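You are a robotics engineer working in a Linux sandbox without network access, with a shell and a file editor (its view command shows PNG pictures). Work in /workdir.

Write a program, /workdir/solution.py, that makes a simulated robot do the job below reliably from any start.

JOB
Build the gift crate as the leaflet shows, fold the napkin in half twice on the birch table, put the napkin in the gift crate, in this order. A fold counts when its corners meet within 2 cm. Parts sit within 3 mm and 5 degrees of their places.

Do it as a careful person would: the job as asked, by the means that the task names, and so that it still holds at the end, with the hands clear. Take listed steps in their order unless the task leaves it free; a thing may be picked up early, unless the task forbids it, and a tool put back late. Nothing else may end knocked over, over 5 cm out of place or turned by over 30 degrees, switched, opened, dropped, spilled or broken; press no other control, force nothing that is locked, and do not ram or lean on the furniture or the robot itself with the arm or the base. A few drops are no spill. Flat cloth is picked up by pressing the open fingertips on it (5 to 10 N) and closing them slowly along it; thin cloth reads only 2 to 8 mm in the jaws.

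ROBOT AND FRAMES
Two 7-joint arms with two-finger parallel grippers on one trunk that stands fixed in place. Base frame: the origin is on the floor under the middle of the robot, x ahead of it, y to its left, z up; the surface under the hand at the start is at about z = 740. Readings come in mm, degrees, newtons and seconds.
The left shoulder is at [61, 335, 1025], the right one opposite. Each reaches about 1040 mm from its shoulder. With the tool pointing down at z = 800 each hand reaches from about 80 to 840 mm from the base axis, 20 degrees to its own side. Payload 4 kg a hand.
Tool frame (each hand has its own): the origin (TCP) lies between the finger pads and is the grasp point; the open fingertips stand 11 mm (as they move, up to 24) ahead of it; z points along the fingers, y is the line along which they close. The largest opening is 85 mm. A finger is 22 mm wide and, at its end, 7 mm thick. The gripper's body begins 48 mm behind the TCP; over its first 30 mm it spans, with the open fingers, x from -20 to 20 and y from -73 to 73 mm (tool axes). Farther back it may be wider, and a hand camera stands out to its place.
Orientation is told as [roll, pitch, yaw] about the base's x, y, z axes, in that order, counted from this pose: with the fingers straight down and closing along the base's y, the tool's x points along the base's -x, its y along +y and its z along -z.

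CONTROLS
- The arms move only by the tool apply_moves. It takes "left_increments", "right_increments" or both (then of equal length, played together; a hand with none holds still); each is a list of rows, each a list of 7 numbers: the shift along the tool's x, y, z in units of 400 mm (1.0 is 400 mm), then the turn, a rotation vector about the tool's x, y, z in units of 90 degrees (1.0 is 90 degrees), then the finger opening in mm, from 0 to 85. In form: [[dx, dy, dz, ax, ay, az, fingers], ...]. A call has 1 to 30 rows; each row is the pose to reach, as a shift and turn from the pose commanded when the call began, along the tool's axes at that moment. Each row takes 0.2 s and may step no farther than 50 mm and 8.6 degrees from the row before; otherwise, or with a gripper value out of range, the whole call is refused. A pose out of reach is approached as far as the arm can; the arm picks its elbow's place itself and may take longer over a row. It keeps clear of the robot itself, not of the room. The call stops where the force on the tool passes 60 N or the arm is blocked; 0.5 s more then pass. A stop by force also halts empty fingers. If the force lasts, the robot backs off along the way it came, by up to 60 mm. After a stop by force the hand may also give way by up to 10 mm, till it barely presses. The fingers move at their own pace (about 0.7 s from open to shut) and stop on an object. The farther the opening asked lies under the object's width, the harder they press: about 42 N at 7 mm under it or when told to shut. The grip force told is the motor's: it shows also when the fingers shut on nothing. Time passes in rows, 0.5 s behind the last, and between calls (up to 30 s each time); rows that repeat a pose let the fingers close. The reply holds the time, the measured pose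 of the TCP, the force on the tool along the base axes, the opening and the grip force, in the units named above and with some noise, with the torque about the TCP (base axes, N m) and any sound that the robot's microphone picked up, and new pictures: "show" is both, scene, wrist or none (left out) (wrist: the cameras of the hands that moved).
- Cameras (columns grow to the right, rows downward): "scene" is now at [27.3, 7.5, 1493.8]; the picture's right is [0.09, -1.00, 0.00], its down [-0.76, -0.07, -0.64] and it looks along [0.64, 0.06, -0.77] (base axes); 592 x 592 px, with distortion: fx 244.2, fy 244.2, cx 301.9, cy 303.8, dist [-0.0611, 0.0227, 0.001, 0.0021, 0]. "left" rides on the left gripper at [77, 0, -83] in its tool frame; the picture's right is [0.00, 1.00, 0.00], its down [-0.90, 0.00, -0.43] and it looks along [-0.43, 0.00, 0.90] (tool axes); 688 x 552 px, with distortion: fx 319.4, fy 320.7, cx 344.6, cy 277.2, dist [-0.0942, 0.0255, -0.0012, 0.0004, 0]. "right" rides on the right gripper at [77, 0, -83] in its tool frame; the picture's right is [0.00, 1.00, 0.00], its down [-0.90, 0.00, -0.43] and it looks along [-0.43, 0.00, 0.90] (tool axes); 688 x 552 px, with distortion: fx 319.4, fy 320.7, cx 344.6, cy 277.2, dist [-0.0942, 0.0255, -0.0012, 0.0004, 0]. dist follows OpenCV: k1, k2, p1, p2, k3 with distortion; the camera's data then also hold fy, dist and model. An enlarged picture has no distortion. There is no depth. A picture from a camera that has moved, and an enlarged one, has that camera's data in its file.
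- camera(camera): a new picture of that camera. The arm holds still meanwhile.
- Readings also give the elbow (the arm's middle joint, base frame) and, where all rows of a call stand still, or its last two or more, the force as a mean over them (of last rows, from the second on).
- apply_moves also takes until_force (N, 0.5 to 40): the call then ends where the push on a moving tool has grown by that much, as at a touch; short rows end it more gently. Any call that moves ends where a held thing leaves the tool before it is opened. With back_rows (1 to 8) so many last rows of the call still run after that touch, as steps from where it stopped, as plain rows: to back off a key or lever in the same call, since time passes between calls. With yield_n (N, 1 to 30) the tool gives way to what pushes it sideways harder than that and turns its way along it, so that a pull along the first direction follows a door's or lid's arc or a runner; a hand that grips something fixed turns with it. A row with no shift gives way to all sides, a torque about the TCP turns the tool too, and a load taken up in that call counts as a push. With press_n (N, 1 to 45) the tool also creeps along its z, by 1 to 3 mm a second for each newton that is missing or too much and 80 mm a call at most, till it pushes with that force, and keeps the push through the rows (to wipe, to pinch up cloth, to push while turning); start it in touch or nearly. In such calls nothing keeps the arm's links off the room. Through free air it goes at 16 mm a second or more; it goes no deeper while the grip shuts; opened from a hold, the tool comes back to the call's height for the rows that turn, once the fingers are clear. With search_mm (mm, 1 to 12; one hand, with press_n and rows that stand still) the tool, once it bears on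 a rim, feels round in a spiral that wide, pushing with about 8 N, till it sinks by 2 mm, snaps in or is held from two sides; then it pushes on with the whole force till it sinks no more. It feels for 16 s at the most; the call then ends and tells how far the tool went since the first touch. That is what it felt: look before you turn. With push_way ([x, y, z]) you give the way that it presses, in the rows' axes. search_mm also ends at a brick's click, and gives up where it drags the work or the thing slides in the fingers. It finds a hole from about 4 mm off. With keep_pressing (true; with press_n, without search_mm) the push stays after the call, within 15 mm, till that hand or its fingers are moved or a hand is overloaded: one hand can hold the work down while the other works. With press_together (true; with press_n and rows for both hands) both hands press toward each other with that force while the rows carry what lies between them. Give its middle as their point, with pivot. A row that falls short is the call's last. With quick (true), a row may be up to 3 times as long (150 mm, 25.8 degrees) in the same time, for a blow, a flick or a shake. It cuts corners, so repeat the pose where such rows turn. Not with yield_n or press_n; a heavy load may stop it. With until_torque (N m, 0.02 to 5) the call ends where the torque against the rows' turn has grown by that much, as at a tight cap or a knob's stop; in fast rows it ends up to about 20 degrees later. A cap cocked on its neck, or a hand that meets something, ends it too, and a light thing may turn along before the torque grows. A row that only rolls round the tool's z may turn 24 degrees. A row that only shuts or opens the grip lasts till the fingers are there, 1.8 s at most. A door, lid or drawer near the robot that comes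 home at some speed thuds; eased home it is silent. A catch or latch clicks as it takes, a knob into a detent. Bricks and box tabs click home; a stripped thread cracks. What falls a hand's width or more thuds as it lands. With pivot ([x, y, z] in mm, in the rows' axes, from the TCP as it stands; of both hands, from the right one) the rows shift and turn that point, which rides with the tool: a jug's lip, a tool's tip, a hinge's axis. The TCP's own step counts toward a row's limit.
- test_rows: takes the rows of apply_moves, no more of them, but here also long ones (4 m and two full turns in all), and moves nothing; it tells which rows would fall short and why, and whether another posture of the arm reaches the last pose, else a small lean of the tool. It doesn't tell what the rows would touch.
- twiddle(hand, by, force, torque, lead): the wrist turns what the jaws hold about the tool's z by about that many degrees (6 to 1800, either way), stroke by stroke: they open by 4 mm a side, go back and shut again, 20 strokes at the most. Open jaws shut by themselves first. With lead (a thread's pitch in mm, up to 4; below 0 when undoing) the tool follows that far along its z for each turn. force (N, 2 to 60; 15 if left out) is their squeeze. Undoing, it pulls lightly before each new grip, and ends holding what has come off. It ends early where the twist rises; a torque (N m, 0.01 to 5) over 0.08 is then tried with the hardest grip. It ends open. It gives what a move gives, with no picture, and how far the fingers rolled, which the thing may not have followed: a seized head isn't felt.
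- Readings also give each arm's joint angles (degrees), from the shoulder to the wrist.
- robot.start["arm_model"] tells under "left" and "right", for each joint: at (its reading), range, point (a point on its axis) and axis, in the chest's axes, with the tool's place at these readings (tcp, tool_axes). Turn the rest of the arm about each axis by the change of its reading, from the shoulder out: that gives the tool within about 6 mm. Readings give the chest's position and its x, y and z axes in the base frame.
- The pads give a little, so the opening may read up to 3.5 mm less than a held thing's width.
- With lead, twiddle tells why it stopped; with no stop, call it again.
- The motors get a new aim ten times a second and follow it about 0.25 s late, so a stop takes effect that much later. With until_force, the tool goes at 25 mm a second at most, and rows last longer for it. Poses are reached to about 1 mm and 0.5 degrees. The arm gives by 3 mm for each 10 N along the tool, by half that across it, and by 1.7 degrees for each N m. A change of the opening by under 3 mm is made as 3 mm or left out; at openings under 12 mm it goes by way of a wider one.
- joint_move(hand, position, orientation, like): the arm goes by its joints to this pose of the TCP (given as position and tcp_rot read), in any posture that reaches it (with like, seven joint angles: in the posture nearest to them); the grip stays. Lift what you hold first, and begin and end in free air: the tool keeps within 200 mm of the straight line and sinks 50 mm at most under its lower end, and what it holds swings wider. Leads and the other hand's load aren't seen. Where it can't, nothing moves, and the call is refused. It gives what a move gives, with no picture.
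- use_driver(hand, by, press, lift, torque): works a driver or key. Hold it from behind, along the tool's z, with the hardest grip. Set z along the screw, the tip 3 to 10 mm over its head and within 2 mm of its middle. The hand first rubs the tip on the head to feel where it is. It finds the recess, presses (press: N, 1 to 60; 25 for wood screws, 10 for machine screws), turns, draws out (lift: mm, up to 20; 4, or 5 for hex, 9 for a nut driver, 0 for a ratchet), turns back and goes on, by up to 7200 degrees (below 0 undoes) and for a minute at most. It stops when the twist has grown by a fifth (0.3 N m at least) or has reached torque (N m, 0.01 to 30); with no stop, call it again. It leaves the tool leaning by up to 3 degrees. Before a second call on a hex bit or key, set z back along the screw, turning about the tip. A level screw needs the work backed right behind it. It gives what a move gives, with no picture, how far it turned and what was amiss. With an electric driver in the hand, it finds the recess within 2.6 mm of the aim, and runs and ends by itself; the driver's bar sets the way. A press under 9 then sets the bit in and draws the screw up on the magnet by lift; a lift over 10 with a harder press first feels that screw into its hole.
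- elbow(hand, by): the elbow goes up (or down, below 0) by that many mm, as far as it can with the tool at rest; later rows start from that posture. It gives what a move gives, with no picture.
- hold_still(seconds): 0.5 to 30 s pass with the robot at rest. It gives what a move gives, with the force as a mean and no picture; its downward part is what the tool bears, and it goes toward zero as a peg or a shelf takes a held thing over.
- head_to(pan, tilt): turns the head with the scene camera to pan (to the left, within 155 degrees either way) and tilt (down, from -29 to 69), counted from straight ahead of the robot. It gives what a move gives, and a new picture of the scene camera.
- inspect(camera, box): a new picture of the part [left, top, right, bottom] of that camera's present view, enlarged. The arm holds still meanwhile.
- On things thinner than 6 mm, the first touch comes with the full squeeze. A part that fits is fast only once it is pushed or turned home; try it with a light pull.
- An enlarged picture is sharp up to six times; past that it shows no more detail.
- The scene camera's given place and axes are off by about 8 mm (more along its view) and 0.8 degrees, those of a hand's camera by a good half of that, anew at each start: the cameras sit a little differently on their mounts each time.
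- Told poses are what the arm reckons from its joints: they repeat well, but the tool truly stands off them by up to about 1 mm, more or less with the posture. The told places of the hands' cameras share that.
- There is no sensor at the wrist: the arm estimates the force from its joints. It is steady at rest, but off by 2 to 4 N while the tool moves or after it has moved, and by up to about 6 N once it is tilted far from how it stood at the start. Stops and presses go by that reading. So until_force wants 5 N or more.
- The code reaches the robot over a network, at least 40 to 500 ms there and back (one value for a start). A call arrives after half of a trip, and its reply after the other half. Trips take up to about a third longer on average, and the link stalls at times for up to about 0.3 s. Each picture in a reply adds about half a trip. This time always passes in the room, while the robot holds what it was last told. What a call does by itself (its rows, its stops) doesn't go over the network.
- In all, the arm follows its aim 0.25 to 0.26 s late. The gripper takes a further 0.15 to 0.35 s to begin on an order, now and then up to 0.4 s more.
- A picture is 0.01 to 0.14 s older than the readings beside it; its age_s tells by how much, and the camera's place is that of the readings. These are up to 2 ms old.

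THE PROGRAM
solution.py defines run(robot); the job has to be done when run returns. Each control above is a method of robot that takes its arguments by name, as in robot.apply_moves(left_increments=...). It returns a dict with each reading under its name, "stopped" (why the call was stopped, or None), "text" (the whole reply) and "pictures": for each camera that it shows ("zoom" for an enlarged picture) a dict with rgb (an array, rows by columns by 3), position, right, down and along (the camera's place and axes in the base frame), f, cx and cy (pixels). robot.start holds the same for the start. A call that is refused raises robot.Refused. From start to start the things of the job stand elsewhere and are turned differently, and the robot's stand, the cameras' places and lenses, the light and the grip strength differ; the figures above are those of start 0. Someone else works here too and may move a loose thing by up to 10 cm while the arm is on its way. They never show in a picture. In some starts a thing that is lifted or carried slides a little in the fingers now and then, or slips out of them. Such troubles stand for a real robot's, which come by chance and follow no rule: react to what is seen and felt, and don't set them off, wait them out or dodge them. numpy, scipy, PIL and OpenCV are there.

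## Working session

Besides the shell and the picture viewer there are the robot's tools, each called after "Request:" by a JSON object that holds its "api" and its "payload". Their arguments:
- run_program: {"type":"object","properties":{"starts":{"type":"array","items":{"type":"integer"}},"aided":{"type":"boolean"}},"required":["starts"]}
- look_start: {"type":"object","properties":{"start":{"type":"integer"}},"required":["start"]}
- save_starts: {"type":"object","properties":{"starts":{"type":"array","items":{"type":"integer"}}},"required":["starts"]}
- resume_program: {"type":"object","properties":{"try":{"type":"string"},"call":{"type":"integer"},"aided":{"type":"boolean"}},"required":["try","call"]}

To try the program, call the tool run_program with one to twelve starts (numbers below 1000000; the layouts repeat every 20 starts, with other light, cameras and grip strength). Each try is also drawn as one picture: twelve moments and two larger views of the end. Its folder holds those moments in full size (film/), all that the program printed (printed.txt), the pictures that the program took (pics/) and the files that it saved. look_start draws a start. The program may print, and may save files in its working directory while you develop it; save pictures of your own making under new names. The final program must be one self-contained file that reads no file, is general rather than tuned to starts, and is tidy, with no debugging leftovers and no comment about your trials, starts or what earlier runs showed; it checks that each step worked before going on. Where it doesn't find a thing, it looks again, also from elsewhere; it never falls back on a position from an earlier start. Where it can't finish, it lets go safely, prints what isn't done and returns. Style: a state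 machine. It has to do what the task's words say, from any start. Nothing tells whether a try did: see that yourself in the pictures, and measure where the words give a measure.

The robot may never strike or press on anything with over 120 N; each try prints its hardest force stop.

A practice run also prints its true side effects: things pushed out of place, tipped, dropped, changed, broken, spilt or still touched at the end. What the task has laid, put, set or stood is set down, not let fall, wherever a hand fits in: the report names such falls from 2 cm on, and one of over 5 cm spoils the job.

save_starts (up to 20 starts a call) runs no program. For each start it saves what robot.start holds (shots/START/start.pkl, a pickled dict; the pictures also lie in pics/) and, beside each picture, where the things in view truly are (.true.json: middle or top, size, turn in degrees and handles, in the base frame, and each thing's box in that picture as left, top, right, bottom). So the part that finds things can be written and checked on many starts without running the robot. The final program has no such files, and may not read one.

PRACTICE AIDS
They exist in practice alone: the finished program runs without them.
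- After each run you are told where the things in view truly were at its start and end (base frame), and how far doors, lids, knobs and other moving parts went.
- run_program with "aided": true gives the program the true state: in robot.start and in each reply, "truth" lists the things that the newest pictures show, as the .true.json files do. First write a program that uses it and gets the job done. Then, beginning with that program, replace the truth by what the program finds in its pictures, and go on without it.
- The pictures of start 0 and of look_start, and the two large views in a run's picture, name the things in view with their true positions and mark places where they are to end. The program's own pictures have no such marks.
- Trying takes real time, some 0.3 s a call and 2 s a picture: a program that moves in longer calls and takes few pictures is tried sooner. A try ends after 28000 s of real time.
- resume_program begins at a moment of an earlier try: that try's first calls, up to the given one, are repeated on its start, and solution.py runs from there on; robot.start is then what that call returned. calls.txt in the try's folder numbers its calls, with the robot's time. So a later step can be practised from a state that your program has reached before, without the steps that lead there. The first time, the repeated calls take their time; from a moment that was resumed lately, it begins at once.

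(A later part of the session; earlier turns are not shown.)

```bash
cd /workdir && cat src/g_fold.py src/z_run.py
```

```text
# ---------------------------------------------------------------- folding the napkin

PINCH_OPENING = 44.0
LEAST_PINCH = 1.4       # the jaws read at least this much with cloth well between them


class Carry:
    """Both hands with cloth between their fingertips.

    A stop is their middle, then the yaw of the line from the right one to the left, their tilt about it and their span.
    """

    def __init__(self, left, right):
        self.hands = (left, right)
        across = left.tip - right.tip
        self.stop = np.array([*(left.tip + right.tip) / 2, yaw_of(across), 0.0, np.linalg.norm(across[:2])])
        self.own_axes = [turn(UP, -self.stop[3]) @ hand.axes for hand in self.hands]

    @property
    def middle(self):
        return self.stop[:3]

    @property
    def span(self):
        return self.stop[5]

    def poses(self, stop):
        yaw, tilt, span = stop[3:]
        return [hand.within_reach(stop[:3] + heading(yaw) * hand.sign * span / 2,
                                  turn(heading(yaw), tilt) @ turn(UP, yaw) @ axes)
                for hand, axes in zip(self.hands, self.own_axes)]

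    def go(self, *stops, step=14.0):
        """Through the stops; what a stop leaves out stays as it was."""
        poses = []
        for middle, *rest in stops:
            stop = np.array([*middle, *rest, *self.stop[3 + len(rest):]])
            count = int(max(dist(stop[:3], self.middle) / 45, abs(stop - self.stop)[3] / 10)) + 1
            poses += [self.poses(between) for between in np.linspace(self.stop, stop, count + 1)[1:]]
            self.stop = stop
        go_together(self.hands, poses, step)
        if min(hand.width for hand in self.hands) < LEAST_PINCH / 2:
            raise Interrupted("the napkin has left the fingers")

    def stretch(self):
        """Draws the hands apart until the cloth between them is taut, and eases it a little."""
        for _ in range(6):
            rows = [self.poses(self.stop + [0, 0, 0, 0, 0, more]) for more in np.arange(4, 64, 4)]
            taut = command_all(dict(zip(self.hands, zip(*rows))), until_force=7)
            self.stop[5] = dist(*(hand.tip for hand in self.hands))
            if taut or self.span > 430:
                break
        dbg('taut', self.span, [h.width for h in self.hands], [h.reply[h.side + '_ft_force'] for h in self.hands])
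        self.go((self.middle, *self.stop[3:5], self.span - 4))

    def shake(self):
        """Swings the hanging cloth to and fro, so that hems and flutes fall out."""
        across = np.r_[heading(self.stop[3] + 90), 0, 0, 0]
        rows = [self.poses(self.stop + across * shift) for shift in [28, 28, -28, -28] * 2 + [0] * 6]
        if command_all(dict(zip(self.hands, zip(*rows))), quick=True):
            raise Interrupted(self.hands[0].stopped)


class Folder:
    """The states that fold the napkin and lay it in the crate. Each returns the state that follows."""

    def __init__(self, work):
        self.work, self.left, self.right = work, work.left, work.right
        self.tray = None
        self.near_edge = self.left_edge = self.lane = None      # the table's edges; the y along which cloth is laid

    # -- seeing

    def over_table(self, x, y, height):
        return np.array([x, y, self.work.table_z + height])

    def travel(self, hand, pose, opening=None):
        self.work.travel(hand, pose, self.work.table_z + CARRY_HEIGHT, opening)

    def park_right(self):
        self.travel(self.right, (self.over_table(400, self.work.crate.middle[1] - 60, 280), tool_axes(-90)), 60)

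    def look_at(self, point, yaw, distance):
        self.travel(self.left, self.left.within_reach(point, tool_axes(yaw), distance), 85)
        return self.left.look()

    def cloth_in(self, view, height=2.0):
        work = self.work
        grid = Grid((self.near_edge - 30, work.crate.middle[1]), (self.near_edge + 600, self.left_edge + 30),
                    work.table_z + height, 1.0)
        return Cloth(view, grid, ~work.crate.covers(grid.points) & (work.stand.gap_to(grid.points) > 0))

    def survey(self, x, y, distance):
        """The napkin as the left hand sees it from above a place."""
        self.park_right()
        cloth = self.cloth_in(self.look_at(self.over_table(x, y, 0), 90, distance))
        dbg('survey', round(cloth.area), cloth.middle, tc(self.work.robot))
        return cloth

    def get_to_know(self):
        """Sets the left camera right by the crate's pegs, and finds the table's edges."""
        work, left = self.work, self.left
        self.travel(self.right, (self.over_table(400, work.crate.middle[1] - 330, 320), tool_axes(-90)), 60)
        left.take_posture(self.over_table(430, 300, 320), 90)
        views = [self.look_at(work.crate.middle + UP * PEG_HEIGHT, yaw, distance)
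                 for yaw, distance in ((0, 140), (20, 330), (90, 230), (180, 130), (225, 310))]
        mount, fit = calibrate_on_pegs(views, work.crate, work.built)
        dbg('mount L', mount, fit)
        left.mount = mount
        inside = self.over_table(420, work.crate.middle[1] + 370, 0)
        view = self.look_at(inside, 90, 360)
        view.cast = left.cast = colour_cast(view, work.stand)
        dbg('cast', left.cast)
        self.near_edge = inside[0] - table_edge(view, inside, heading(180), 245)
        inside = self.over_table(self.near_edge + 170, inside[1] + 200, 0)
        self.left_edge = inside[1] + table_edge(view, inside, heading(90), 230)
        crate_end = work.crate.pegs()[:, 1].max() + 20
        self.lane = max(crate_end + 215, min(self.left_edge - 285, 335))
        dbg('edges', self.near_edge, self.left_edge, self.lane)
        self.bundle = self.cloth_in(view, 25).middle
        return self.free_corner

    # -- handling

    def pinch(self, grasps, opening=PINCH_OPENING, height=12.0):
        """Presses the open fingertips on the cloth at each hand's (point, axes) and shuts them along it."""
        poses = {hand: (at_height(point, self.work.table_z) - axes[:, 2] * fingertip_reach(opening), axes)
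                 for hand, (point, axes) in grasps.items()}
        for hand, pose in poses.items():
            self.travel(hand, raised(pose, height + 50), opening)
        for hand, pose in poses.items():
            hand.go(raised(pose, height), step=20)
            hand.settle(*raised(pose, height))
            hand.feel(*raised(pose, -8), 5)
        dbg('touch', [h.tip for h in poses])
        rows = [[0.0] * 6 + [float(width)] for width in (opening, *np.arange(opening, 11, -3), 0, 0, 0)]
        reply = self.work.robot.apply_moves(**{hand.side + "_increments": rows for hand in poses}, press_n=7)
        for hand in poses:
            hand.note(reply)
            hand.opening = 0.0
        dbg('pinch', [h.width for h in poses], tc(self.work.robot))
        return all(hand.width >= LEAST_PINCH for hand in poses)

    def let_go(self, *hands, opening=40.0):
        for hand in hands:
            hand.opening = opening
        command_all({hand: [hand.pose] * 3 for hand in hands})
        go_together(hands, [[raised(hand.pose, 90) for hand in hands]], 18)

    def pull(self, *tips):
        """The left hand takes what it holds through these points."""
        self.left.go(*(self.left.within_reach(tip, self.left.axes) for tip in tips), step=15)

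    def square_to(self, hand, point, yaw, lean=0.0):
        """A grasp with the fingertips level; the hand leans more or less than asked if the arm needs it."""
        for change in sorted(range(-24, 25, 2), key=abs):
            axes = tool_axes(yaw, lean + change)
            if hand.reaches(at_height(point, self.work.table_z) - axes[:, 2] * 24, axes):
                return point, axes
        raise Trouble("the napkin is out of reach")

    def lay_over_edge(self, carry, hanging, end, tilt):
        """Hangs the cloth in front of the table and draws it over the edge, so that it comes to lie smooth."""
        def stop(x, height):
            return self.over_table(self.near_edge + x, self.lane, height), 90, tilt

        carry.go(stop(-18, hanging + 25), step=22)
        carry.go(stop(-18, hanging - 35), stop(60, hanging - 55), stop(end - 25, 32), stop(end, 10 + tilt / 8))
        dbg('laid', tc(self.work.robot))
        self.let_go(*carry.hands)

    # -- states

    def free_corner(self):
        """Takes the bundle's near left corner by its crest and lays it out in front of the tray."""
        left = self.left
        view = self.look_at(at_height(self.bundle, self.work.table_z + TRAY_HEIGHT), 180, 200)
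        self.tray, fit = find_tray(view, at_height(self.cloth_in(view, 22).middle, self.work.table_z + TRAY_HEIGHT), 25)
        ahead, aside = heading(self.tray.yaw), heading(self.tray.yaw + 90)
        corner = self.cloth_in(view, 22).farthest(aside - ahead)
        dbg('tray', self.tray.middle, self.tray.yaw, fit, 'corner', (corner - self.tray.middle) @ turn(UP, self.tray.yaw), tc(self.work.robot))
        crest = self.tray.middle - ahead * 69 + aside * 83
        axes = tool_axes(self.tray.yaw + 180)
        pose = (at_height(crest, self.work.table_z + 20) - axes[:, 2] * 24, axes)
        self.travel(left, raised(pose, 70), 56)
        left.go(pose, step=12)
        for left.opening in (0,):
            left.note(self.work.robot.apply_moves(left_increments=[[0.0] * 6 + [float(w)] for w in (48, 40, 32, 24, 16, 0, 0, 0)]))
        dbg('snatch', left.width)
        goal = crest - ahead * 97 + aside * 31
        goal[1] = min(goal[1], self.left_edge - 35)
        self.pull(self.over_table(*crest[:2], 50), self.over_table(*goal[:2], 50), self.over_table(*goal[:2], 6))
        self.let_go(left, opening=60)
        return self.draw_out

    def draw_out(self):
        """Draws the napkin out of the tray by its near right corner."""
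        ahead, aside = heading(self.tray.yaw), heading(self.tray.yaw + 90)
        cloth = self.cloth_in(self.look_at(self.tray.middle - ahead * 40, self.tray.yaw + 180, 200), TRAY_HEIGHT)
        corner = cloth.farthest(-aside - ahead)
        dbg('corner', corner, tc(self.work.robot))
        point = corner + ahead * 18 + aside * 38
        self.pinch({self.left: (point, tool_axes(self.tray.yaw + 180))}, 60, 28)
        goal = self.over_table(self.near_edge + 140, max(self.lane - 130, min(point[1] - 110, 270)), 56)
        self.pull(self.over_table(*point[:2], 56), goal, goal - UP * 51)
        self.let_go(self.left, opening=60)
        return self.spread

    def spread(self):
        """Lifts the napkin near two corners, stretches it and lays it flat."""
        cloth = self.survey(self.near_edge + 200, self.lane - 30, 330)
        corners = [cloth.farthest(heading(135)), cloth.farthest(heading(225))]
        yaw = yaw_of(corners[0] - corners[1]) - 90
        ahead, aside = heading(yaw), heading(yaw + 90)
        grasps = {}
        for hand, corner in zip((self.left, self.right), corners):
            edge = cloth.border(corner + ahead * HEM - aside * hand.sign * 40, aside * hand.sign, 20)
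            grasps[hand] = self.square_to(hand, edge - aside * hand.sign * 14, yaw + 90 * hand.sign)
        self.pinch(grasps, 56, 20)
        carry = Carry(self.left, self.right)
        carry.go((carry.middle + UP * 50,), (self.over_table(self.near_edge + 170, self.lane, 290), 90, 0, carry.span - 15), step=20)
        carry.stretch()
        carry.shake()
        dbg('hang', tc(self.work.robot), [h.tip for h in carry.hands])
        self.lay_over_edge(carry, 245, 265, 0)
        return self.fold_once if self.work.visits['spread'] > 1 else self.spread

    def fold_once(self):
        """Lifts the flat napkin by its middle line, so that it hangs in half, and lays it down that way."""
        cloth = self.survey(self.near_edge + 170, self.lane - 30, 290)
        point = self.over_table(self.near_edge + 120, cloth.middle[1], 2)
        yaw = cloth.weave(point, 110)
        ahead, aside = heading(yaw), heading(yaw + 90)
        grasps = {}
        for hand in (self.left, self.right):
            outward = aside * hand.sign
            middle = cloth.edge(cloth.border(point, outward) - outward * 40, -ahead, 25) + ahead * (NAPKIN_SIDE / 2 + BIAS1)
            grasps[hand] = self.square_to(hand, cloth.edge(middle, outward, 25) - outward * 16, yaw + 90 * hand.sign)
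        self.pinch(grasps)
        carry = Carry(self.left, self.right)
        carry.go((carry.middle + UP * 80,), (carry.middle + UP * 190,))
        dbg('hang', tc(self.work.robot), [h.tip for h in carry.hands])
        carry.stretch()
        carry.shake()
        dbg('hang', tc(self.work.robot), [h.tip for h in carry.hands])
        self.lay_over_edge(carry, 150, 245, 22)
        return self.fold_twice

    def fold_twice(self):
        """Lifts the half by its middle line, turns it across and lays it down as a quarter."""
        cloth = self.survey(self.near_edge + 170, self.lane - 30, 270)
        yaw = cloth.weave(cloth.middle, 200)
        ahead, aside = heading(yaw), heading(yaw + 90)
        grasps = {}
        for hand, inset, lean in ((self.left, 26, 15), (self.right, 16, -12)):
            outward = ahead * hand.sign
            inner = cloth.border(cloth.middle, outward) - outward * 40
            ends = [cloth.edge(inner, side, 25) for side in (aside, -aside)]
            edge = cloth.border(np.mean(ends, 0), outward)
            dbg('mid', ends, edge)
            grasps[hand] = self.square_to(hand, edge - outward * inset + aside * BIAS2, yaw + 180, lean)
        self.pinch(grasps)
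        carry = Carry(self.left, self.right)
        carry.go((carry.middle + UP * 80,), (carry.middle + UP * 190,))
        dbg('hang', tc(self.work.robot), [h.tip for h in carry.hands])
        carry.go((self.over_table(self.near_edge + 120, self.lane, 190), 90, 15), step=20)
        carry.stretch()
        carry.shake()
        dbg('hang', tc(self.work.robot), [h.tip for h in carry.hands])
        self.lay_over_edge(carry, 150, 245, 22)
        return self.put_in_crate

    def put_in_crate(self):
        cloth = self.survey(self.near_edge + 170, self.lane - 20, 220)
        return None

    def recover(self):
        dbg(st(self.left)); dbg(st(self.right))
        raise Trouble("stopped")
BIAS1 = BIAS2 = 0
HEM=55


# ---------------------------------------------------------------- the job

class Work:
    """The hands, and what is known of the table and the things on it."""

    def __init__(self, robot):
        self.robot = robot
        self.left, self.right = Hand(robot, "left"), Hand(robot, "right")
        self.table_z = 740.0
        self.stand = self.crate = None
        self.progress = "nothing is built"
        self.visits = collections.Counter()

    def note_progress(self, text):
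        self.progress = text
        self.visits.clear()
        dbg('==', text, self.right.reply['time_s'])

    def travel(self, hand, pose, lowest, opening=None, balls=HAND_BALLS):
        """To a pose, no lower than given on the way. Goes round the leaflet, and makes wide turns in the open."""
        start, end = ((at_height(p, max(p[2], lowest)), axes) for p, axes in (hand.pose, pose))
        spin = abs(hand.wrist_yaw(end[1]) - hand.wrist_yaw(start[1]))
        stops = [start, end]
        if dist(start[0][:2], end[0][:2]) < 5 and hand.position[2] > pose[0][2] and dist(start[1], end[1]) < 0.1:
            stops = []
        elif self.stand:
            if spin > 60 and min(dist(p[:2], hand.shoulder[:2]) for p in (start[0], end[0])) < 320:
                open_spot = self.stand.in_front(np.array([450.0, end[0][1], max(start[0][2], end[0][2])]))
                stops = [start, (open_spot, start[1]), (open_spot, end[1]), end]
            gaps = [self.stand.gap_to_hand(*way, balls) for way in [start] + hand.path(stops, 15)]
            if min(gaps) < min(20, gaps[0] - 2, gaps[-1] - 2):
                stops[1:1] = [(self.stand.in_front(start[0]), start[1])]
                stops[-1:-1] = [(self.stand.in_front(end[0]), end[1])]
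        hand.go(*stops, pose, opening=opening)

    def measure_crate(self, hand, view, guess, built, reach, pegs=(0, 1, 2, 3)):
        """Takes the crate's pose from its pegs, enlarging them if they are faint. Tells whether they showed."""
        crate, fits = fit_crate([view], guess, built, reach, pegs)
        dbg('crate', crate.middle, round(crate.yaw, 2), fits)
        if np.median(fits) < 0.3 or (len(pegs) == 2 and fits.min() < 0.3):
            zooms = [hand.look_closer(view, np.array([foot, foot + UP * PEG_HEIGHT]), 60)
                     for foot in guess.pegs()[list(pegs)]]
            crate, fits = fit_crate(zooms, guess, built, reach, pegs)
            dbg('crate zoom', crate.middle, round(crate.yaw, 2), fits)
            if np.sort(fits)[len(pegs) // 4] < 0.22:
                return False
        self.crate = crate
        return True

    def locate_crate(self, hand, built, views=()):
        """Measures the crate from above; where it is not as last seen, looks for it. Returns the last picture."""
        stations = itertools.chain(views, STATIONS[1:] + STATIONS[:1])
        guess, reach = self.crate, 4
        while True:
            if guess:
                yaw = nearest_turn(guess.yaw, hand.wrist_yaw(hand.axes), 90)
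                self.travel(hand, (guess.middle + UP * 180, tool_axes(yaw)), self.table_z + CARRY_HEIGHT,
                            min(hand.opening, SLAT_OPENING))
                view = hand.look()
                if self.measure_crate(hand, view, guess, built, reach):
                    return view
            view = next(stations, None)
            if view is None:
                raise Trouble("the crate was not found")
            if not isinstance(view, View):
                self.travel(hand, (np.array(view) + UP * self.table_z, tool_axes(-90)), self.table_z + CARRY_HEIGHT)
                view = hand.look()
            grid = Grid((200, -500), (720, 280), self.table_z + BASE_HEIGHT, 2.5)
            guess, fit = find_crate(view, grid, built, self.crate.yaw if self.crate else 0.0)
            dbg('find crate', guess.middle, guess.yaw, fit)
            guess, reach = (guess if fit > 0.25 else None), 10


def run(robot):
    work = Work(robot)
    builder = Builder(work, None)
    work.left.rise(1060)
    work.left.go((np.array([400, 420, 1080.0]), tool_axes(40)))
    work.right.rise(1060)
    work.right.take_posture(np.array([450, -380, 1060.0]), -90)
    state = builder.get_to_know
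    try:
        while state:
            work.visits[state.__name__] += 1
            if work.visits[state.__name__] > 8:
                raise Trouble(f"{state.__name__} keeps failing")
            try:
                dbg('-', state.__name__)
                state = state()
            except Interrupted as why:
                dbg('INTERRUPTED', why, st(work.right))
                state = state.__self__.recover
    except Trouble as trouble:
        print(f"Not finished: {trouble}; {work.progress}.")
```

```bash
cd /workdir && cat dev/e25.py dev/util.py dev/mk dev/lg dev/rl dev/at dev/e18.py
```

```text
def hover(f,poses,opening):
    room=max(0,300-(poses[f.left][0][1]-poses[f.right][0][1]))/2
    for h,(p,ax) in poses.items():
        f.travel(h,h.within_reach(at_height(p,f.work.table_z+100)+[0,h.sign*room,0],ax,0),opening)
    go_together(list(poses),[[raised(p,60) for p in poses.values()]],25)
def edge_pinch(f,cs,d,op,yaws,leans=(0,0),sides=(13,13)):
    L,R=f.left,f.right; robot=f.work.robot; yaw=yaw_of(cs[0]-cs[1]); a,s=heading(yaw-90),heading(yaw)
    g={h:f.square_to(h,c+a*(d-op/2)-s*h.sign*sd,yaw+y,ln) for h,c,y,ln,sd in zip((L,R),cs,yaws,leans,sides)}
    poses={h:(at_height(p,f.work.table_z)-ax[:,2]*fingertip_reach(op),ax) for h,(p,ax) in g.items()}
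    hover(f,poses,op); L.look(); R.look()
    go_together((L,R),[[raised(p,12) for p in poses.values()]],20)
    for h,p in poses.items(): h.settle(*raised(p,12)); h.feel(*raised(p,-8),5)
    dbg('touch',[h.tip.round(1) for h in poses])
    rows={h:[] for h in poses}
    for x in (op,*np.arange(op,11,-3),0,0,0):
        for h in poses:
            h.opening=float(x); rows[h].append(h.row((h.position+a*(op-x)/2,h.axes)))
    r=robot.apply_moves(**{h.side+'_increments':rows[h] for h in poses},press_n=7)
    for h in poses: h.note(r)
    dbg('pinch',[h.tip.round() for h in poses],L.width,R.width,tc(robot))
    return Carry(L,R)
def iron(f,out,op=24,by=36,up=4):
    H=(f.left,f.right); rows={h:[] for h in H}
    for x,m,z in [(12,4,0),(op,op/2,0),(op,op/2,up/2),(op,op/2,up)]+[(op,op/2+k,up) for k in np.arange(4,by+1,4)]:
        for h in H: h.opening=float(x); rows[h].append(h.row((h.position+out*m+UP*z,h.axes)))
    r=f.work.robot.apply_moves(**{h.side+'_increments':rows[h] for h in H})
    for h in H: h.note(r)
    go_together(H,[[raised(h.pose,70) for h in H]],14)
def fold_back(f,c,get,d,thick):
    robot=f.work.robot
    def s(ts,x,h):
        yaw=yaw_of(ts[0]-ts[1]); return (at_height(np.mean(ts,0),f.work.table_z)+heading(yaw-90)*x+UP*h,yaw)
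    ts=get(); c.go(s(ts,160,160-d),s(ts,d+45,48),step=12)
    for h in c.hands: h.look()
    ts=get(); dbg('near',tc(robot),[h.tip.round() for h in c.hands])
    c.go(s(ts,d+8,12+thick),s(ts,d,2+thick),step=6)
    dbg('landed',tc(robot),[h.tip.round() for h in c.hands])
    iron(f,-heading(c.stop[3]-90))
    dbg('FOLDED',tc(robot))
def by(C,k): return C[np.argsort(-C[:,k])]
def fold1(f):
    robot=f.work.robot; C=corners(robot); i=np.argsort(C[:,0]); d=28
    c=edge_pinch(f,by(C[i[:2]],1),d,44,(0,-180))
    c.go((c.middle + UP * 50,), (f.over_table(f.near_edge + 170, f.lane, 315), 90, 0, c.span - 10), step=20)
    c.stretch(); c.shake(); dbg('hang',tc(robot),[h.tip.round() for h in c.hands])
    def stop(x,h): return (f.over_table(f.near_edge+x,f.lane,h),90,0)
    c.go(stop(-18,315),step=22); c.go(stop(-18,255),stop(60,235),stop(230,140),stop(295,125))
    dbg('half laid',tc(robot))
    for h in c.hands: h.look()
    fold_back(f,c,lambda: by(corners(robot)[i[2:]],1),d,2)
def ends(f):
    C=corners(f.work.robot); i=np.argsort(C[:,1]); return C,i
def fold2(f):
    robot=f.work.robot; C,i=ends(f); d=30
    cloth=f.survey(f.near_edge + 170, f.lane - 30, 270)
    n=C[i[:2]].mean(0); n[0]=C[i[:2],0].max(); yaw=yaw_of(C[i[2:]].mean(0)-C[i[:2]].mean(0)); a=heading(yaw); out=heading(yaw-90)
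    far=cloth.border(n+a*25,out); far=cloth.border(far-out*20,-a)+out*20
    dbg('end',n,far)
    c=edge_pinch(f,np.array([n,n+out*((far-n)@out)]),d,48,(180,0),(0,6))
    x=c.middle[0]; y=f.work.crate.pegs()[:,1].max()+20+75
    c.go((c.middle+UP*60+a*20,),(f.over_table(x,y+40,315),180),step=20)
    c.stretch(); dbg('hang',tc(robot),[h.tip.round() for h in c.hands])
    c.go((f.over_table(x,y-40,305),),(f.over_table(x,y-10,280),),(f.over_table(x,y+150,160),),(f.over_table(x,y+220,125),))
    dbg('half laid',tc(robot))
    for h in c.hands: h.look()
    span=c.span+4+26
    def get():
        P=corners(robot)[i[2:]]; n=P.mean(0); n[0]=P[:,0].mean()+(C[i[:2],0].max()-C[i[:2],0].mean()); return np.array([n,n+[span,0,0]])
    fold_back(f,c,get,d,4)
def run(robot):
    w,f=restore(robot)
    fold1(f)
    fold2(f)
    f.survey(f.near_edge + 170, f.lane - 90, 220)
def thing(r,name):
    for t in r.get('truth',[]):
        if t['name']==name and 'centre' in t: return t
def nap(r):
    t=thing(r,'napkin')
    return None if t is None else (np.array(t['own_corners']).astype(int).tolist(),t['top_z'],t['lies_open'])
def dbg(*a):
    with open('log.txt','a') as f: print(*a,file=f)
def st(h): return f"t={h.reply['time_s']} {h.side} p={h.position} rot={h.reply[h.side+'_tcp_rot']} F={h.reply[h.side+'_ft_force']} w={h.width} q={np.round(h.joints).astype(int).tolist()} stop={h.stopped and h.stopped[:90]}"
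np.set_printoptions(precision=2,suppress=True,linewidth=200)
def tc(robot):
    if 'truth' not in robot.start: return ''
    t=thing(robot.camera(camera='scene'),'napkin')
    if t is None: return 'unseen'
    C=np.array(t['own_corners']); return f"T{C.astype(int).tolist()} d03={dist(C[0],C[3]):.0f} d12={dist(C[1],C[2]):.0f} all={max(dist(a,b) for a in C for b in C):.0f}"
def drive(work,state):
    try:
        while state:
            work.visits[state.__name__] += 1
            if work.visits[state.__name__] > 8: raise Trouble(f"{state.__name__} keeps failing")
            try:
                dbg('-', state.__name__); state = state()
            except Interrupted as why:
                dbg('INTERRUPTED', why); state = state.__self__.recover
    except Trouble as trouble:
        dbg('TROUBLE',trouble)
def restore(robot,built=0):
    w=Work(robot); w.built=built
    c=thing(robot.camera(camera='scene'),'gift crate')
    S=min(SAVED,key=lambda s:dist(s['crate'][0][:2],c['centre'][:2])) if c else SAVED[0]
    w.crate=Crate(*S['crate']); w.stand=Stand(*S['stand']); f=Folder(w)
    if S['mount']:
        w.left.mount=np.array(S['mount']); w.left.cast=np.array(S['cast']); f.near_edge,f.left_edge,f.lane=S['edges']; f.tray=Tray(*S['tray'])
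        dbg('mount L',w.left.mount); dbg('cast',w.left.cast); dbg('edges',*S['edges']); dbg('tray',f.tray.middle,f.tray.yaw)
    return w,f
def spy(robot,P,half=90):
    v=View(robot.camera(camera='scene')['pictures']['scene'])
    u,w=v.project(np.array(P,float)); u=np.clip(u,half,592-half); w=np.clip(w,half,592-half)
    robot.inspect(camera='scene',box=[int(u-half),int(w-half),int(u+half),int(w+half)])
def shake(carry,v,n=2,hold=2):
    rows=[]
    for k in range(n):
        for sg in (1,-1): rows+=[carry.poses(carry.stop+np.r_[np.array(v)*sg,0,0,0])]*hold
    rows+=[carry.poses(carry.stop)]*4
    s=command_all(dict(zip(carry.hands,zip(*rows))),quick=True); dbg('shake',v,hold,s,[h.width for h in carry.hands],tc(carry.hands[0].robot))
def corners(robot): return np.array(thing(robot.camera(camera='scene'),'napkin')['own_corners'],float)
def unpinch(f,hands,opening,press=5):
    rows=[[0.0]*6+[float(x)] for x in (0,0,*np.arange(12,opening+1,3),opening,opening)]
    r=f.work.robot.apply_moves(**{h.side+'_increments':rows for h in hands},**({'press_n':press} if press else {}))
    for h in hands: h.note(r); h.opening=opening
# usage: mk eN [run to restore from]
cd /workdir; cat src/*.py dev/util.py dev/$1.py > solution.py
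if [ -n "$2" ]; then python3 - $2 >> solution.py <<'F'
import sys
exec(open('dev/off.py').read())
out={}
for r in sys.argv[1].split(','):
    s=run_start(r); c=tcrate(s); k=tstand(s); L=open(f'runs/{r}/log.txt').read()
    e=re.search(r'edges (.*)',L); t=re.search(r'tray \[(.*?)\] (\S+)',L)
    out[r]=dict(crate=(c.middle.tolist(),c.yaw),stand=(k.corner.tolist(),yaw_of(k.axes[:,0])),mount=logvec(r,'mount L').tolist() if 'mount L' in L else None,cast=logvec(r,'cast').tolist() if e else None,
      edges=[float(x) for x in e.group(1).split()] if e else None,tray=([float(x) for x in t.group(1).split()],float(t.group(2))) if t else None)
print('SAVED=',list(out.values()))
F
fi
python3 -c "import solution"
cd /workdir; for d in runs/$(printf %03d $1)_*; do echo "#### $d"; grep -vE "^(pegs|mount|cast|crate|slat|held|down|grip|hover|thread|in hole|seat|find crate|== [1-9] |- (choose|inspect|take|aim|thread|seat|check)_slat${2:+|$2})" $d/log.txt | sed 's/array//g; s/  */ /g; s/\. /.0/g; s/, /,/g' | cut -c1-230; tail -3 $d/printed.txt; done
cd /workdir; for r in "$@"; do for d in runs/$(printf %03d $r)_*; do echo "## $d"; tail -n +5 $d/log.txt | sed 's/array//g; s/  */ /g; s/\.0\b//g; s/, /,/g; s/\. *\([],]\)/\1/g; s/[()]//g' | cut -c1-200; tail -3 $d/printed.txt; done; done
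cd /workdir; for d in runs/$(printf %03d $1)_*; do echo -n "$d: "; awk '{ if ($4=="camera" && p=="camera") printf "%s ", $1; p=$4 }' $d/calls.txt; echo; done
def run(robot):
    work = Work(robot); L,R=work.left,work.right; work.built=0
    b = Builder(work, None)
    L.rise(1060); L.go((np.array([400, 420, 1080.0]), tool_axes(40)))
    R.rise(1060); R.take_posture(np.array([450, -380, 1060.0]), -90)
    b.get_to_know()
    drive(work,Folder(work).get_to_know)
```

```bash
cd /workdir && cat src/f_build.py
```

```text
# ---------------------------------------------------------------- building the crate

SLAT_OPENING = 26.0     # the open fingers fit between two slats in a row
GRIP_DEPTH = 7.5        # how far the fingertips reach down a slat's sides
GRIP_OFFSET = 18.0      # from the slat's middle toward the camera, which then sees a hole
CARRY_HEIGHT = 112.0    # of the TCP over the table: a held slat passes over the pegs

# Where the right hand looks for things from, as (x, y, height over the table); the first two mostly show all.
STATIONS = [(450, -380, 320), (430, -100, 320), (380, -560, 320), (620, -430, 330), (330, -200, 320), (420, 120, 320)]


def planned_hold(colour, offset, lean):
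    """A slat in the tool's frame, gripped off its middle and with the hand leaning along it."""
    along, down = turn([0, 1, 0], lean)[:, [0, 2]].T
    middle = fingertip_reach(SLAT_WIDTH) * UP + down * (11 * abs(along[2]) - GRIP_DEPTH) - along * offset
    return Slat(colour, [middle + along * HOLE_SPAN / 2 * end for end in (-1, 1)])


def pose_for(slat, hold):
    """The tool's pose at which a slat held that way lies at the given place."""
    axes = slat.axes() @ hold.axes(-UP).T
    return slat.middle - axes @ hold.middle, axes


def raised(pose, by):
    return pose[0] + UP * by, pose[1]


class Builder:
    """The states that build the crate with the right hand. Each returns the state that follows."""

    def __init__(self, work, then):
        self.work, self.hand, self.then = work, work.right, then
        self.step = 0           # slats in place
        self.loose = []         # slats seen lying about
        self.vacated = []       # level places from which slats were taken
        self.blocked = []       # points beside which the fingers did not get down
        self.slat = self.hold = self.grasp = self.place = None
        self.misses = 0

    @property
    def colour(self):
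        return LEAFLET[self.step][0]

    def built(self):
        return [self.work.crate.place_of(step) for step in range(self.step)]

    def travel(self, pose, opening=None):
        balls = HAND_BALLS
        if self.hold:
            balls = np.vstack([balls, np.column_stack([np.linspace(*self.hold.holes, 7), np.full(7, 16.0)])])
        self.work.travel(self.hand, pose, self.work.table_z + CARRY_HEIGHT, opening, balls)

    def look_from(self, station):
        x, y, height = station
        self.travel((np.array([x, y, self.work.table_z + height], float), tool_axes(-90)), 85)
        return self.hand.look()

    def note_slats(self, view):
        """Adds the slats in a view to those known; of two sightings the more complete one is kept."""
        grid = Grid((150, -750), (900, 350), self.work.table_z + 15, 2.5)
        for slat in find_slats(view, grid, self.built()):
            twins = [k for k in self.loose if k.colour == slat.colour and abs(k.along @ slat.along) > 0.98
                     and k.gap_to(slat.middle) < 10]
            if not twins or dist(*slat.holes) > dist(*twins[0].holes) + 8:
                self.loose = [k for k in self.loose if k not in twins] + [slat]

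    def get_to_know(self):
        """Finds the slats, sets the hand's camera right by their holes, and finds the leaflet."""
        work, views = self.work, []
        self.loose = []
        for station in STATIONS:
            views.append(self.look_from(station))
            self.note_slats(views[-1])
            if len(views) >= 2 and len(self.loose) >= 6:
                stand, fit = find_stand(views, work.table_z)
                if fit > 0.5:
                    break
        else:
            raise Trouble("the slats or the leaflet were not found")
        work.stand, self.hand.cast = stand, colour_cast(views[1], stand)
        middle = np.median([slat.middle for slat in self.loose], 0)
        for yaw, lean, shift in ((-90, 20, (20, 40, 125)), (-130, -22, (30, 0, 175)), (-180, 0, (0, 0, 145)),
                                 (-20, 0, (0, 0, 165)), (-90, 0, (20, 20, 145))):
            self.travel((middle + shift, tool_axes(yaw, lean)))
            views.append(self.hand.look())
        mount, holes = calibrate(views[-5:], self.loose)
        dbg('mount', mount, len(holes), np.median(holes[:, 2]), 'stand', work.stand.corner, fit, self.hand.cast)
        if len(holes) < 8:
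            return self.get_to_know
        self.hand.mount = mount
        work.table_z = float(np.median(holes[:, 2])) - SLAT_HEIGHT - BOARD_HEIGHT
        self.loose = []
        for view in views[:-5]:
            view.set_mount(mount)
            view.cast = self.hand.cast
            self.note_slats(view)
        work.stand, _ = find_stand(views[:-5], work.table_z)
        work.locate_crate(self.hand, 0, views[1:2])
        return self.choose_slat

    def survey(self):
        """Looks for the loose slats anew."""
        self.hold, self.loose, self.blocked = None, [], []
        self.work.locate_crate(self.hand, self.step)
        for station in STATIONS:
            self.note_slats(self.look_from(station))
            if len(self.loose) >= len(LEAFLET) - self.step and any(k.colour == self.colour for k in self.loose):
                break
        if not any(slat.colour == self.colour for slat in self.loose):
            raise Trouble(f"no loose {self.colour} slat was found")
        return self.choose_slat

    def best_grasp(self, slat, room=None):
        """The cheapest way to take a slat, as (cost, slat with its second hole on the camera's side, hold).

        room tells how much free room lies round points at the slat's level.
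        """
        best = (np.inf, None, None)
        for way, offset, lean in itertools.product((slat, slat.reversed()),
                                                   (GRIP_OFFSET, 32, 0, -35, 60, -70, 85, -90, 110, -110),
                                                   (0, 12, -12, 20, -20, 28, -28, -36)):
            hold = planned_hold(slat.colour, offset, lean)
            position, axes = pose_for(way, hold)
            cost = abs(offset - GRIP_OFFSET) / 40 + abs(lean) / 10 + 4 * (not self.fit_to_place(hold))
            cost += abs(self.hand.wrist_yaw(axes) + 110) / 200
            cost += sum(8 * max(0.0, 1 - dist(way.points(offset)[:2], spot[:2]) / 130) for spot in self.blocked)
            if cost >= best[0] or not self.hand.reaches(position, axes):
                continue
            cost += max(0.0, 14 - self.work.stand.gap_to_hand(position, axes)) * 1.5
            if self.work.crate.covers(position + axes @ [77, 0, -83], 35) and lean > 12:
                cost += 6
            if room:
                fingers = way.points(offset + np.array([-11, 0, 11])[:, None], [-20, -13, 13, 20])
                cost += max(0.0, 3 - room(fingers).min()) * 3
            if cost < best[0]:
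                best = (cost, way, hold)
        return best

    @staticmethod
    def fit_to_place(hold):
        """Whether a slat held this way can be measured and threaded onto the pegs."""
        return 5 < -hold.middle[0] < 55 and abs(hold.along[2]) < 0.16 and hold.middle[2] < 26

    def choose_slat(self):
        """Chooses the easiest slat of the colour that the leaflet asks for next."""
        fitting = [slat for slat in self.loose if slat.colour == self.colour]
        if not fitting:
            return self.survey
        middle = np.median([slat.middle for slat in self.loose], 0)
        plans = [(self.best_grasp(slat), slat) for slat in fitting]
        (cost, way, _), chosen = min(plans, key=lambda plan: plan[0][0] + dist(plan[1].middle, middle) / 200)
        if way is None:
            raise Trouble("a slat lies out of reach")
        self.loose.remove(chosen)
        self.slat = way
        return self.inspect_slat

    def look_at_slat(self, aside, height):
        """A picture from above the slat, as low as the arm and the leaflet allow, and the slat in it."""
        axes = tool_axes(yaw_of(self.slat.along) + 180)
        shifts = [aside, -aside, aside / 2, -aside / 2, 0.0]
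        for z, shift in itertools.product(self.slat.middle[2] + height + np.arange(0, 200, 20), shifts):
            position = at_height(self.slat.points(0.0, shift * np.sign(self.slat.axes()[0, 1] + 1e-6)), z)
            if self.hand.reaches(position, axes) and self.work.stand.gap_to_hand(position, axes) > 18:
                break
        self.travel((position, axes), 80)
        view = self.hand.look()
        grid = Grid(self.slat.middle - 190, self.slat.middle + 190, self.slat.middle[2], 1.5)
        near = [slat for slat in find_slats(view, grid, self.built(), [self.colour])
                if self.slat.gap_to(slat.holes).mean() < 20]
        seen = min(near, key=lambda slat: self.slat.gap_to(slat.holes).mean(), default=None)
        if seen and dist(seen.middle, self.slat.middle) > 10:
            self.slat, self.blocked = seen if seen.along @ self.slat.along > 0 else seen.reversed(), []
        return view, seen

    def inspect_slat(self):
        """Measures the chosen slat from two sides and plans the grasp."""
        tries = self.work.visits["inspect_slat"]
        sightings = [self.look_at_slat(55 * (-1) ** tries, 145), self.look_at_slat(0, 100 + 10 * tries)]
        slat = all(rough for _, rough in sightings) and measure_slat(sightings)
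        if not slat:
            dbg('not measured', [r and r.holes for _, r in sightings])
            return self.survey
        view = sightings[1][0]
        grid = Grid(slat.middle - 150, slat.middle + 150, slat.middle[2], 1.0)
        taken = np.maximum(paint(view, grid.points, "purple"), paint(view, grid.points, "orange")) > 0.5
        taken = ndimage.binary_opening(taken & (slat.gap_to(grid.points) > 2.5), iterations=2)
        taken[0, 0] = True
        room = ndimage.distance_transform_edt(~taken)
        cost, self.slat, self.grasp = self.best_grasp(slat, lambda points: grid.read(room, points))
        if self.slat is None:
            raise Trouble("a slat lies out of reach")
        dbg('slat', self.colour, self.slat.holes.ravel(), 'cost', cost, 'hold', self.grasp.middle, self.grasp.along)
        return self.take_slat

    def take_slat(self):
        hand, pose = self.hand, pose_for(self.slat, self.grasp)
        self.travel(raised(pose, 45), SLAT_OPENING)
        hand.go(raised(pose, 16), step=20)
        hand.settle(*raised(pose, 16))
        hand.feel(*pose)
        dbg('down', pose[0], st(hand))
        if hand.position[2] > pose[0][2] + 3.5:
            self.blocked.append(hand.position + hand.axes[:, 2] * fingertip_reach(SLAT_OPENING))
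            hand.go(raised(pose, 45))
            return self.inspect_slat
        hand.grip(0)
        dbg('grip', st(hand))
        if not 7 < hand.width < SLAT_WIDTH + 2.5:
            hand.grip(SLAT_OPENING)
            hand.go(raised(pose, 45))
            return self.survey
        if abs(self.slat.along[2]) < 0.01 and not self.work.crate.covers(self.slat.holes).any():
            self.vacated.append(self.slat)
        self.hold, self.blocked = self.grasp, []
        hand.go(raised(pose, 25), step=12)
        return self.aim_slat if self.fit_to_place(self.hold) else self.regrip_slat

    def check_hold(self, view):
        """Measures how the slat lies in the fingers. Tells whether it is fit to be threaded."""
        if self.hand.width < 7:
            raise Interrupted("the slat has left the fingers")
        self.hold, whole = see_held_slat(view, self.hand.pose, self.hold) or (self.hold, False)
        dbg('held', self.hold.middle, self.hold.along * 100, whole)
        return whole and self.fit_to_place(self.hold)

    def regrip_slat(self):
        """Sets the slat down where another has lain, to take it again in the usual way."""
        hand = self.hand
        if abs(self.hold.along[2]) < 0.16:
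            self.check_hold(hand.look())
        spots = [way for spot in self.vacated for way in (spot, spot.reversed())
                 if all(other.gap_to(np.linspace(*spot.holes, 20)).min() > 14 for other in self.loose)
                 and hand.reaches(*pose_for(way, self.hold))
                 and self.work.stand.gap_to_hand(*pose_for(way, self.hold)) > 14]
        if not spots:
            raise Trouble("there is no place to set a slat down")
        spot = min(spots, key=lambda way: self.best_grasp(way)[0] + dist(pose_for(way, self.hold)[1], hand.axes) / 5)
        pose = pose_for(spot, self.hold)
        self.travel(raised(pose, 45))
        hand.go(raised(pose, 14), step=20)
        hand.feel(*raised(pose, -4))
        dbg('set down', pose[0], st(hand))
        hand.grip(SLAT_OPENING)
        self.hold = None
        hand.go(raised(pose, 45), step=20)
        self.vacated = [other for other in self.vacated if dist(other.middle, spot.middle) > 1]
        self.slat = self.best_grasp(spot)[1]
        return self.inspect_slat

    def aim_slat(self):
        """Measures the slat and the pegs in one picture, from over the crate's middle."""
        work, hand = self.work, self.hand
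        side = work.crate.place_of(self.step)
        way = min((side, side.reversed()), key=lambda way: abs(hand.wrist_yaw(pose_for(way, self.hold)[1]) + 135))
        over_middle = Slat(self.colour, way.holes - way.middle + at_height(work.crate.middle, work.table_z + 98))
        position, axes = pose_for(over_middle, planned_hold(self.colour, 0, 0))
        self.travel((position + axes[:, 0] * GRIP_OFFSET, axes))
        view = hand.look()
        if not self.check_hold(view):
            return self.regrip_slat
        near = [k for k, peg in enumerate(work.crate.pegs()) if (peg - work.crate.middle) @ way.along > 0]
        if not work.measure_crate(hand, view, work.crate, self.step, 4, near):
            work.locate_crate(hand, self.step)
            if dist(work.crate.place_of(self.step).holes, side.holes) > 6:
                return self.aim_slat
        self.place = work.crate.place_of(self.step)
        if self.place.along @ way.along < 0:
            self.place = self.place.reversed()
        return self.thread_slat

    def thread_slat(self):
        """Lowers the slat until the pegs' tips stand in its holes, and checks that they do."""
        hand, crate = self.hand, self.work.crate
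        position, axes = pose_for(self.place, self.hold)
        if self.misses > 1:
            position = position + heading(110 * self.misses) * 1.5
        on_tips = crate.middle[2] + PEG_HEIGHT + SLAT_HEIGHT - self.place.middle[2]
        above = raised((position, axes), on_tips + 6)
        hand.go((at_height(position, max(hand.position[2], above[0][2])), axes), above, step=25)
        hand.settle(*above)
        dbg('hover', hand.position - above[0], np.degrees(Rotation.from_matrix(axes @ hand.axes.T).as_rotvec()))
        before = self.hold
        hand.feel(*raised((position, axes), on_tips - 11))
        dbg('thread', hand.position - position, on_tips, st(hand))
        view = hand.look()
        fit_to_go_on = self.check_hold(view)
        height = hand.position[2] - position[2]
        peg = at_height(self.place.holes[1], crate.middle[2])
        in_hole = peg_in_hole(view, peg, self.place.middle[2] + height)
        dbg('in hole', in_hole)
        if fit_to_go_on and height < on_tips - 6 and abs(self.hold.along[2] - before.along[2]) < 0.045 and in_hole > 0.1:
            return self.seat_slat
        self.misses += 1
        hand.go(raised((position, axes), on_tips + 25), step=10)
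        return self.aim_slat

    def seat_slat(self):
        """Lowers the slat along the pegs until it rests, and lets go."""
        hand = self.hand
        seat = at_height(hand.position, pose_for(self.place, self.hold)[0][2])
        for _ in range(3):
            hand.feel(seat - UP * 2, hand.axes, 7, 3.5)
            dbg('seat', hand.position - seat, st(hand))
            if hand.position[2] < seat[2] + 2.5:
                break
        hand.grip(SLAT_OPENING)
        self.hold = None
        hand.go(raised(hand.pose, 20), step=10)
        return self.check_slat

    def check_slat(self):
        """Looks at the crate from above: every slat so far has to sit in its place."""
        work = self.work
        view = work.locate_crate(self.hand, self.step + 1)
        if not slat_sits(view, work.crate.place_of(self.step)):
            dbg('does not sit')
            return self.survey
        self.step, self.misses = self.step + 1, 0
        work.note_progress(f"{self.step} of {len(LEAFLET)} slats are in place")
        return self.choose_slat if self.step < len(LEAFLET) else self.then

    def recover(self):
        """After a stopped move: carries on with the slat if it is still held, else looks round."""
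        self.hand.rise(self.hand.position[2] + 30)
        if self.hold and self.hand.width > 7:
            return self.aim_slat if self.fit_to_place(self.hold) else self.regrip_slat
        return self.survey if self.work.crate else self.get_to_know
```

```bash
cd /workdir && cat dev/off.py dev/ortho.py dev/m.py; ls runs | tail -30; ls runs/040_start101 runs/040_start101/pics; cat runs/040_start101/log.txt | cut -c1-260
```

```text
import json,glob,os,pickle,sys,time
import numpy as np
from PIL import Image
def loadpic(png):
    d=json.load(open(png[:-4]+'.json')); d['rgb']=np.array(Image.open(png).convert('RGB')); return d
def pics(run,kind='*'): return sorted(glob.glob(f'runs/{run}/pics/*_{kind}.png'))
def truth(s): return json.load(open(f'shots/{s%20}/pics/000_scene.true.json'))['things']
for f in sorted(glob.glob('src/*.py')): exec(compile(open(f).read(),f,'exec'))
np.set_printoptions(precision=2,suppress=True,linewidth=200)
def save(name,img):
    img=np.asarray(img)
    if img.dtype!=np.uint8: img=np.clip(img,0,255).astype(np.uint8)
    Image.fromarray(img).save(name)
def tile(ims,cols):
    h=max(i.shape[0] for i in ims); w=max(i.shape[1] for i in ims); rows=(len(ims)+cols-1)//cols
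    W=np.zeros((rows*h,cols*w,3),np.uint8)
    for k,i in enumerate(ims):
        if i.ndim==2: i=np.dstack([i]*3)
        W[(k//cols)*h:(k//cols)*h+i.shape[0],(k%cols)*w:(k%cols)*w+i.shape[1]]=np.clip(i,0,255)
    return W
import re
def run_mount(run):
    for l in open(f'runs/{run}/log.txt'):
        if l.startswith('mount'): return np.array(re.findall(r'-?\d+\.?\d*',l[l.index('['):l.index(']')]),float)
def run_start(run): return int(run.split('start')[1])
def runs_of(*n): return [os.path.basename(d) for k in n for d in sorted(glob.glob(f'runs/{k:03d}_start*'))]
def tslat(t):
    c=np.array(t['centre'])+UP*4.8; return Slat(t['name'].split()[0],[c+heading(t['yaw'])*104*e for e in (-1,1)])
def tcrate(s):
    c=[t for t in truth(s) if t['name']=='gift crate' and 'centre' in t][0]; return Crate(at_height(c['centre'],751),c['yaw']+90)
def tstand(s):
    l=[t for t in truth(s) if t['name']=='crate leaflet'][0]; a=l['yaw']+90
    return Stand(at_height(np.array(l['centre'])-heading(a)*93-heading(a+90)*210,740),a)
def tool_of(v):
    told=np.column_stack([v.picture[k] for k in ("right","down","along")])
    a=np.radians(25.5); C=np.array([[0,1,0],[-np.cos(a),0,-np.sin(a)],[-np.sin(a),0,np.cos(a)]]).T
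    axes=told@C.T; return np.array(v.picture['position'])-axes@[77,0,-83],axes
def held_pics(run):
    m=run_mount(run); P=pics(run,'right'); cast=colour_cast(View(loadpic(P[2]),m),tstand(run_start(run))); out=[]
    for p in P:
        z=json.load(open(p[:-4]+'.json'))['position'][2]
        if 885<z<945:
            v=View(loadpic(p),m,cast); pos,ax=tool_of(v); v.name=p
            for c in ('purple','orange'):
                if paint(v,pos+np.array([[x,y,17] for x in (30,50,70) for y in (-5,5)])@ax.T,c).mean()>0.8: out.append((v,(pos,ax),c))
    return out
def logvec(run,key):
    for l in open(f'runs/{run}/log.txt'):
        if l.startswith(key): return np.array(re.findall(r'-?\d+\.?\d*',l[l.index('['):l.index(']')]),float)
def lviews(run,kind='left'): 
    out=[]
    for p in pics(run,kind):
        v=View(loadpic(p),logvec(run,'mount L'),logvec(run,'cast')); v.name=p; out.append(v)
    return out
def up(img): return img[::-1,::-1]
# usage: ortho.py run(s) : index list -> v/a.png
exec(open('dev/off.py').read())
def ortho(v,r,step=1.25):
    tb=np.array([t for t in truth(run_start(r)) if t['name']=='birch table'][0]['top'])
    g=Grid((tb[0]-320,tb[1]+30),(tb[0]+180,tb[1]+600),742,step); im=v.colours(g.points)*v.shows(g.points)[...,None]
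    im=np.ascontiguousarray(up(np.clip(im*200/max(np.percentile(im[...,0],85),1),0,255))).astype(np.uint8)
    cv2.putText(im,r[:3]+r[9:]+' '+v.name[-12:-9],(3,14),0,0.5,(255,255,255),1); return im
if __name__=='__main__':
    idx=eval(sys.argv[2]); ims=[]; step=float(sys.argv[4]) if len(sys.argv)>4 else 1.25
    for r in runs_of(*eval('['+sys.argv[1]+']')):
        V=lviews(r); ims+=[ortho(V[k],r,step) for k in idx if -len(V)<=k<len(V)]
    save('v/a.png',tile(ims,int(sys.argv[3])))
import sys
from PIL import Image, ImageDraw
def mosaic(out,files,cols=3,w=688):
    ims=[Image.open(f).convert('RGB') for f in files]
    ims=[i.resize((w,int(i.size[1]*w/i.size[0])),Image.LANCZOS) for i in ims]
    h=max(i.size[1] for i in ims); rows=(len(ims)+cols-1)//cols
    W=Image.new('RGB',(min(cols,len(ims))*w,rows*h))
    for k,(i,f) in enumerate(zip(ims,files)):
        d=ImageDraw.Draw(i); t=f.split('/'); t=(t[1] if len(t)>2 else '')+' '+t[-1]
        d.rectangle([0,0,6*len(t)+4,12],fill=0); d.text((2,0),t,fill=(255,255,0)); W.paste(i,((k%cols)*w,(k//cols)*h))
    W.save(out)
if __name__=='__main__':
    mosaic(sys.argv[1],sys.argv[4:],int(sys.argv[2]),int(sys.argv[3]))
022_start0
023_start0
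024_start0
025_start0
026_start0
027_start0
028_start101
028_start104
028_start105
028_start109
028_start114
028_start117
029_start101
029_start105
029_start114
029_start117
030_start117
031_start101
031_start105
031_start114
031_start117
032_start117
033_start114
034_start114
035_start114
036_start114
037_start114
038_start114
039_start114
040_start101
runs/040_start101:
calls.txt
film
film.png
log.txt
pics
printed.txt
solution.py

runs/040_start101/pics:
121_scene.json
121_scene.png
122_scene.json
122_scene.png
123_scene.json
123_scene.png
127_left.json
127_left.png
128_right.json
128_right.png
138_scene.json
138_scene.png
144_scene.json
144_scene.png
148_scene.json
148_scene.png
149_left.json
149_left.png
150_right.json
150_right.png
151_scene.json
151_scene.png
153_left.json
153_left.png
154_right.json
154_right.png
155_scene.json
155_scene.png
156_scene.json
156_scene.png
158_scene.json
158_scene.png
161_scene.json
161_scene.png
162_scene.json
162_scene.png
165_left.json
165_left.png
166_scene.json
166_scene.png
171_left.json
171_left.png
172_right.json
172_right.png
185_scene.json
185_scene.png
mount L [ 1.29  4.27  1.99  0.25 -0.26 -0.28]
cast [ 0.06 -0.11]
edges 205.0 687.4818048630058 344.28142906143523
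tray [615.64 459.66 755.9 ] -10.5
touch [array([267.9, 453.5, 741.9]), array([308.6, 166.2, 741.2])]
pinch [array([290., 457., 742.]), array([329., 170., 741.])] 2.0 2.0 T[[440, 516, 747], [415, 207, 744], [331, 158, 741], [289, 466, 741]] d03=159 d12=97 all=374
taut 299.6259533866158 [2.0, 2.0] [[-2.3, -4.7, -0.5], [-1.9, 4.5, 0.8]]
hang T[[405, 509, 763], [391, 201, 768], [375, 184, 1056], [374, 502, 1055]] d03=294 d12=289 all=439 [array([ 374.,  492., 1055.]), array([ 375.,  196., 1056.])]
half laid T[[275, 509, 746], [279, 196, 745], [500, 183, 865], [500, 502, 864]] d03=254 d12=252 all=414
near T[[271, 511, 746], [287, 196, 745], [352, 193, 789], [347, 510, 789]] d03=87 d12=79 all=331 [array([347., 501., 790.]), array([352., 206., 788.])]
landed T[[255, 510, 746], [286, 197, 745], [315, 195, 744], [300, 513, 744]] d03=45 d12=29 all=321 [array([300., 503., 744.]), array([314., 208., 744.])]
FOLDED T[[229, 504, 745], [290, 195, 742], [311, 195, 741], [263, 504, 746]] d03=34 d12=21 all=320
survey 40372 [344.47 353.54 742.  ] T[[229, 504, 745], [290, 195, 742], [311, 195, 741], [263, 504, 746]] d03=34 d12=21 all=320
end [311.  195.  741.5] [437.88 209.66 741.5 ]
touch [array([322.5, 203. , 741.6]), array([422.9, 221. , 742.7])]
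pinch [array([320., 225., 741.]), array([418., 245., 742.])] 2.0 8.0 T[[231, 502, 745], [293, 225, 743], [290, 225, 742], [263, 500, 747]] d03=32 d12=3 all=284
```

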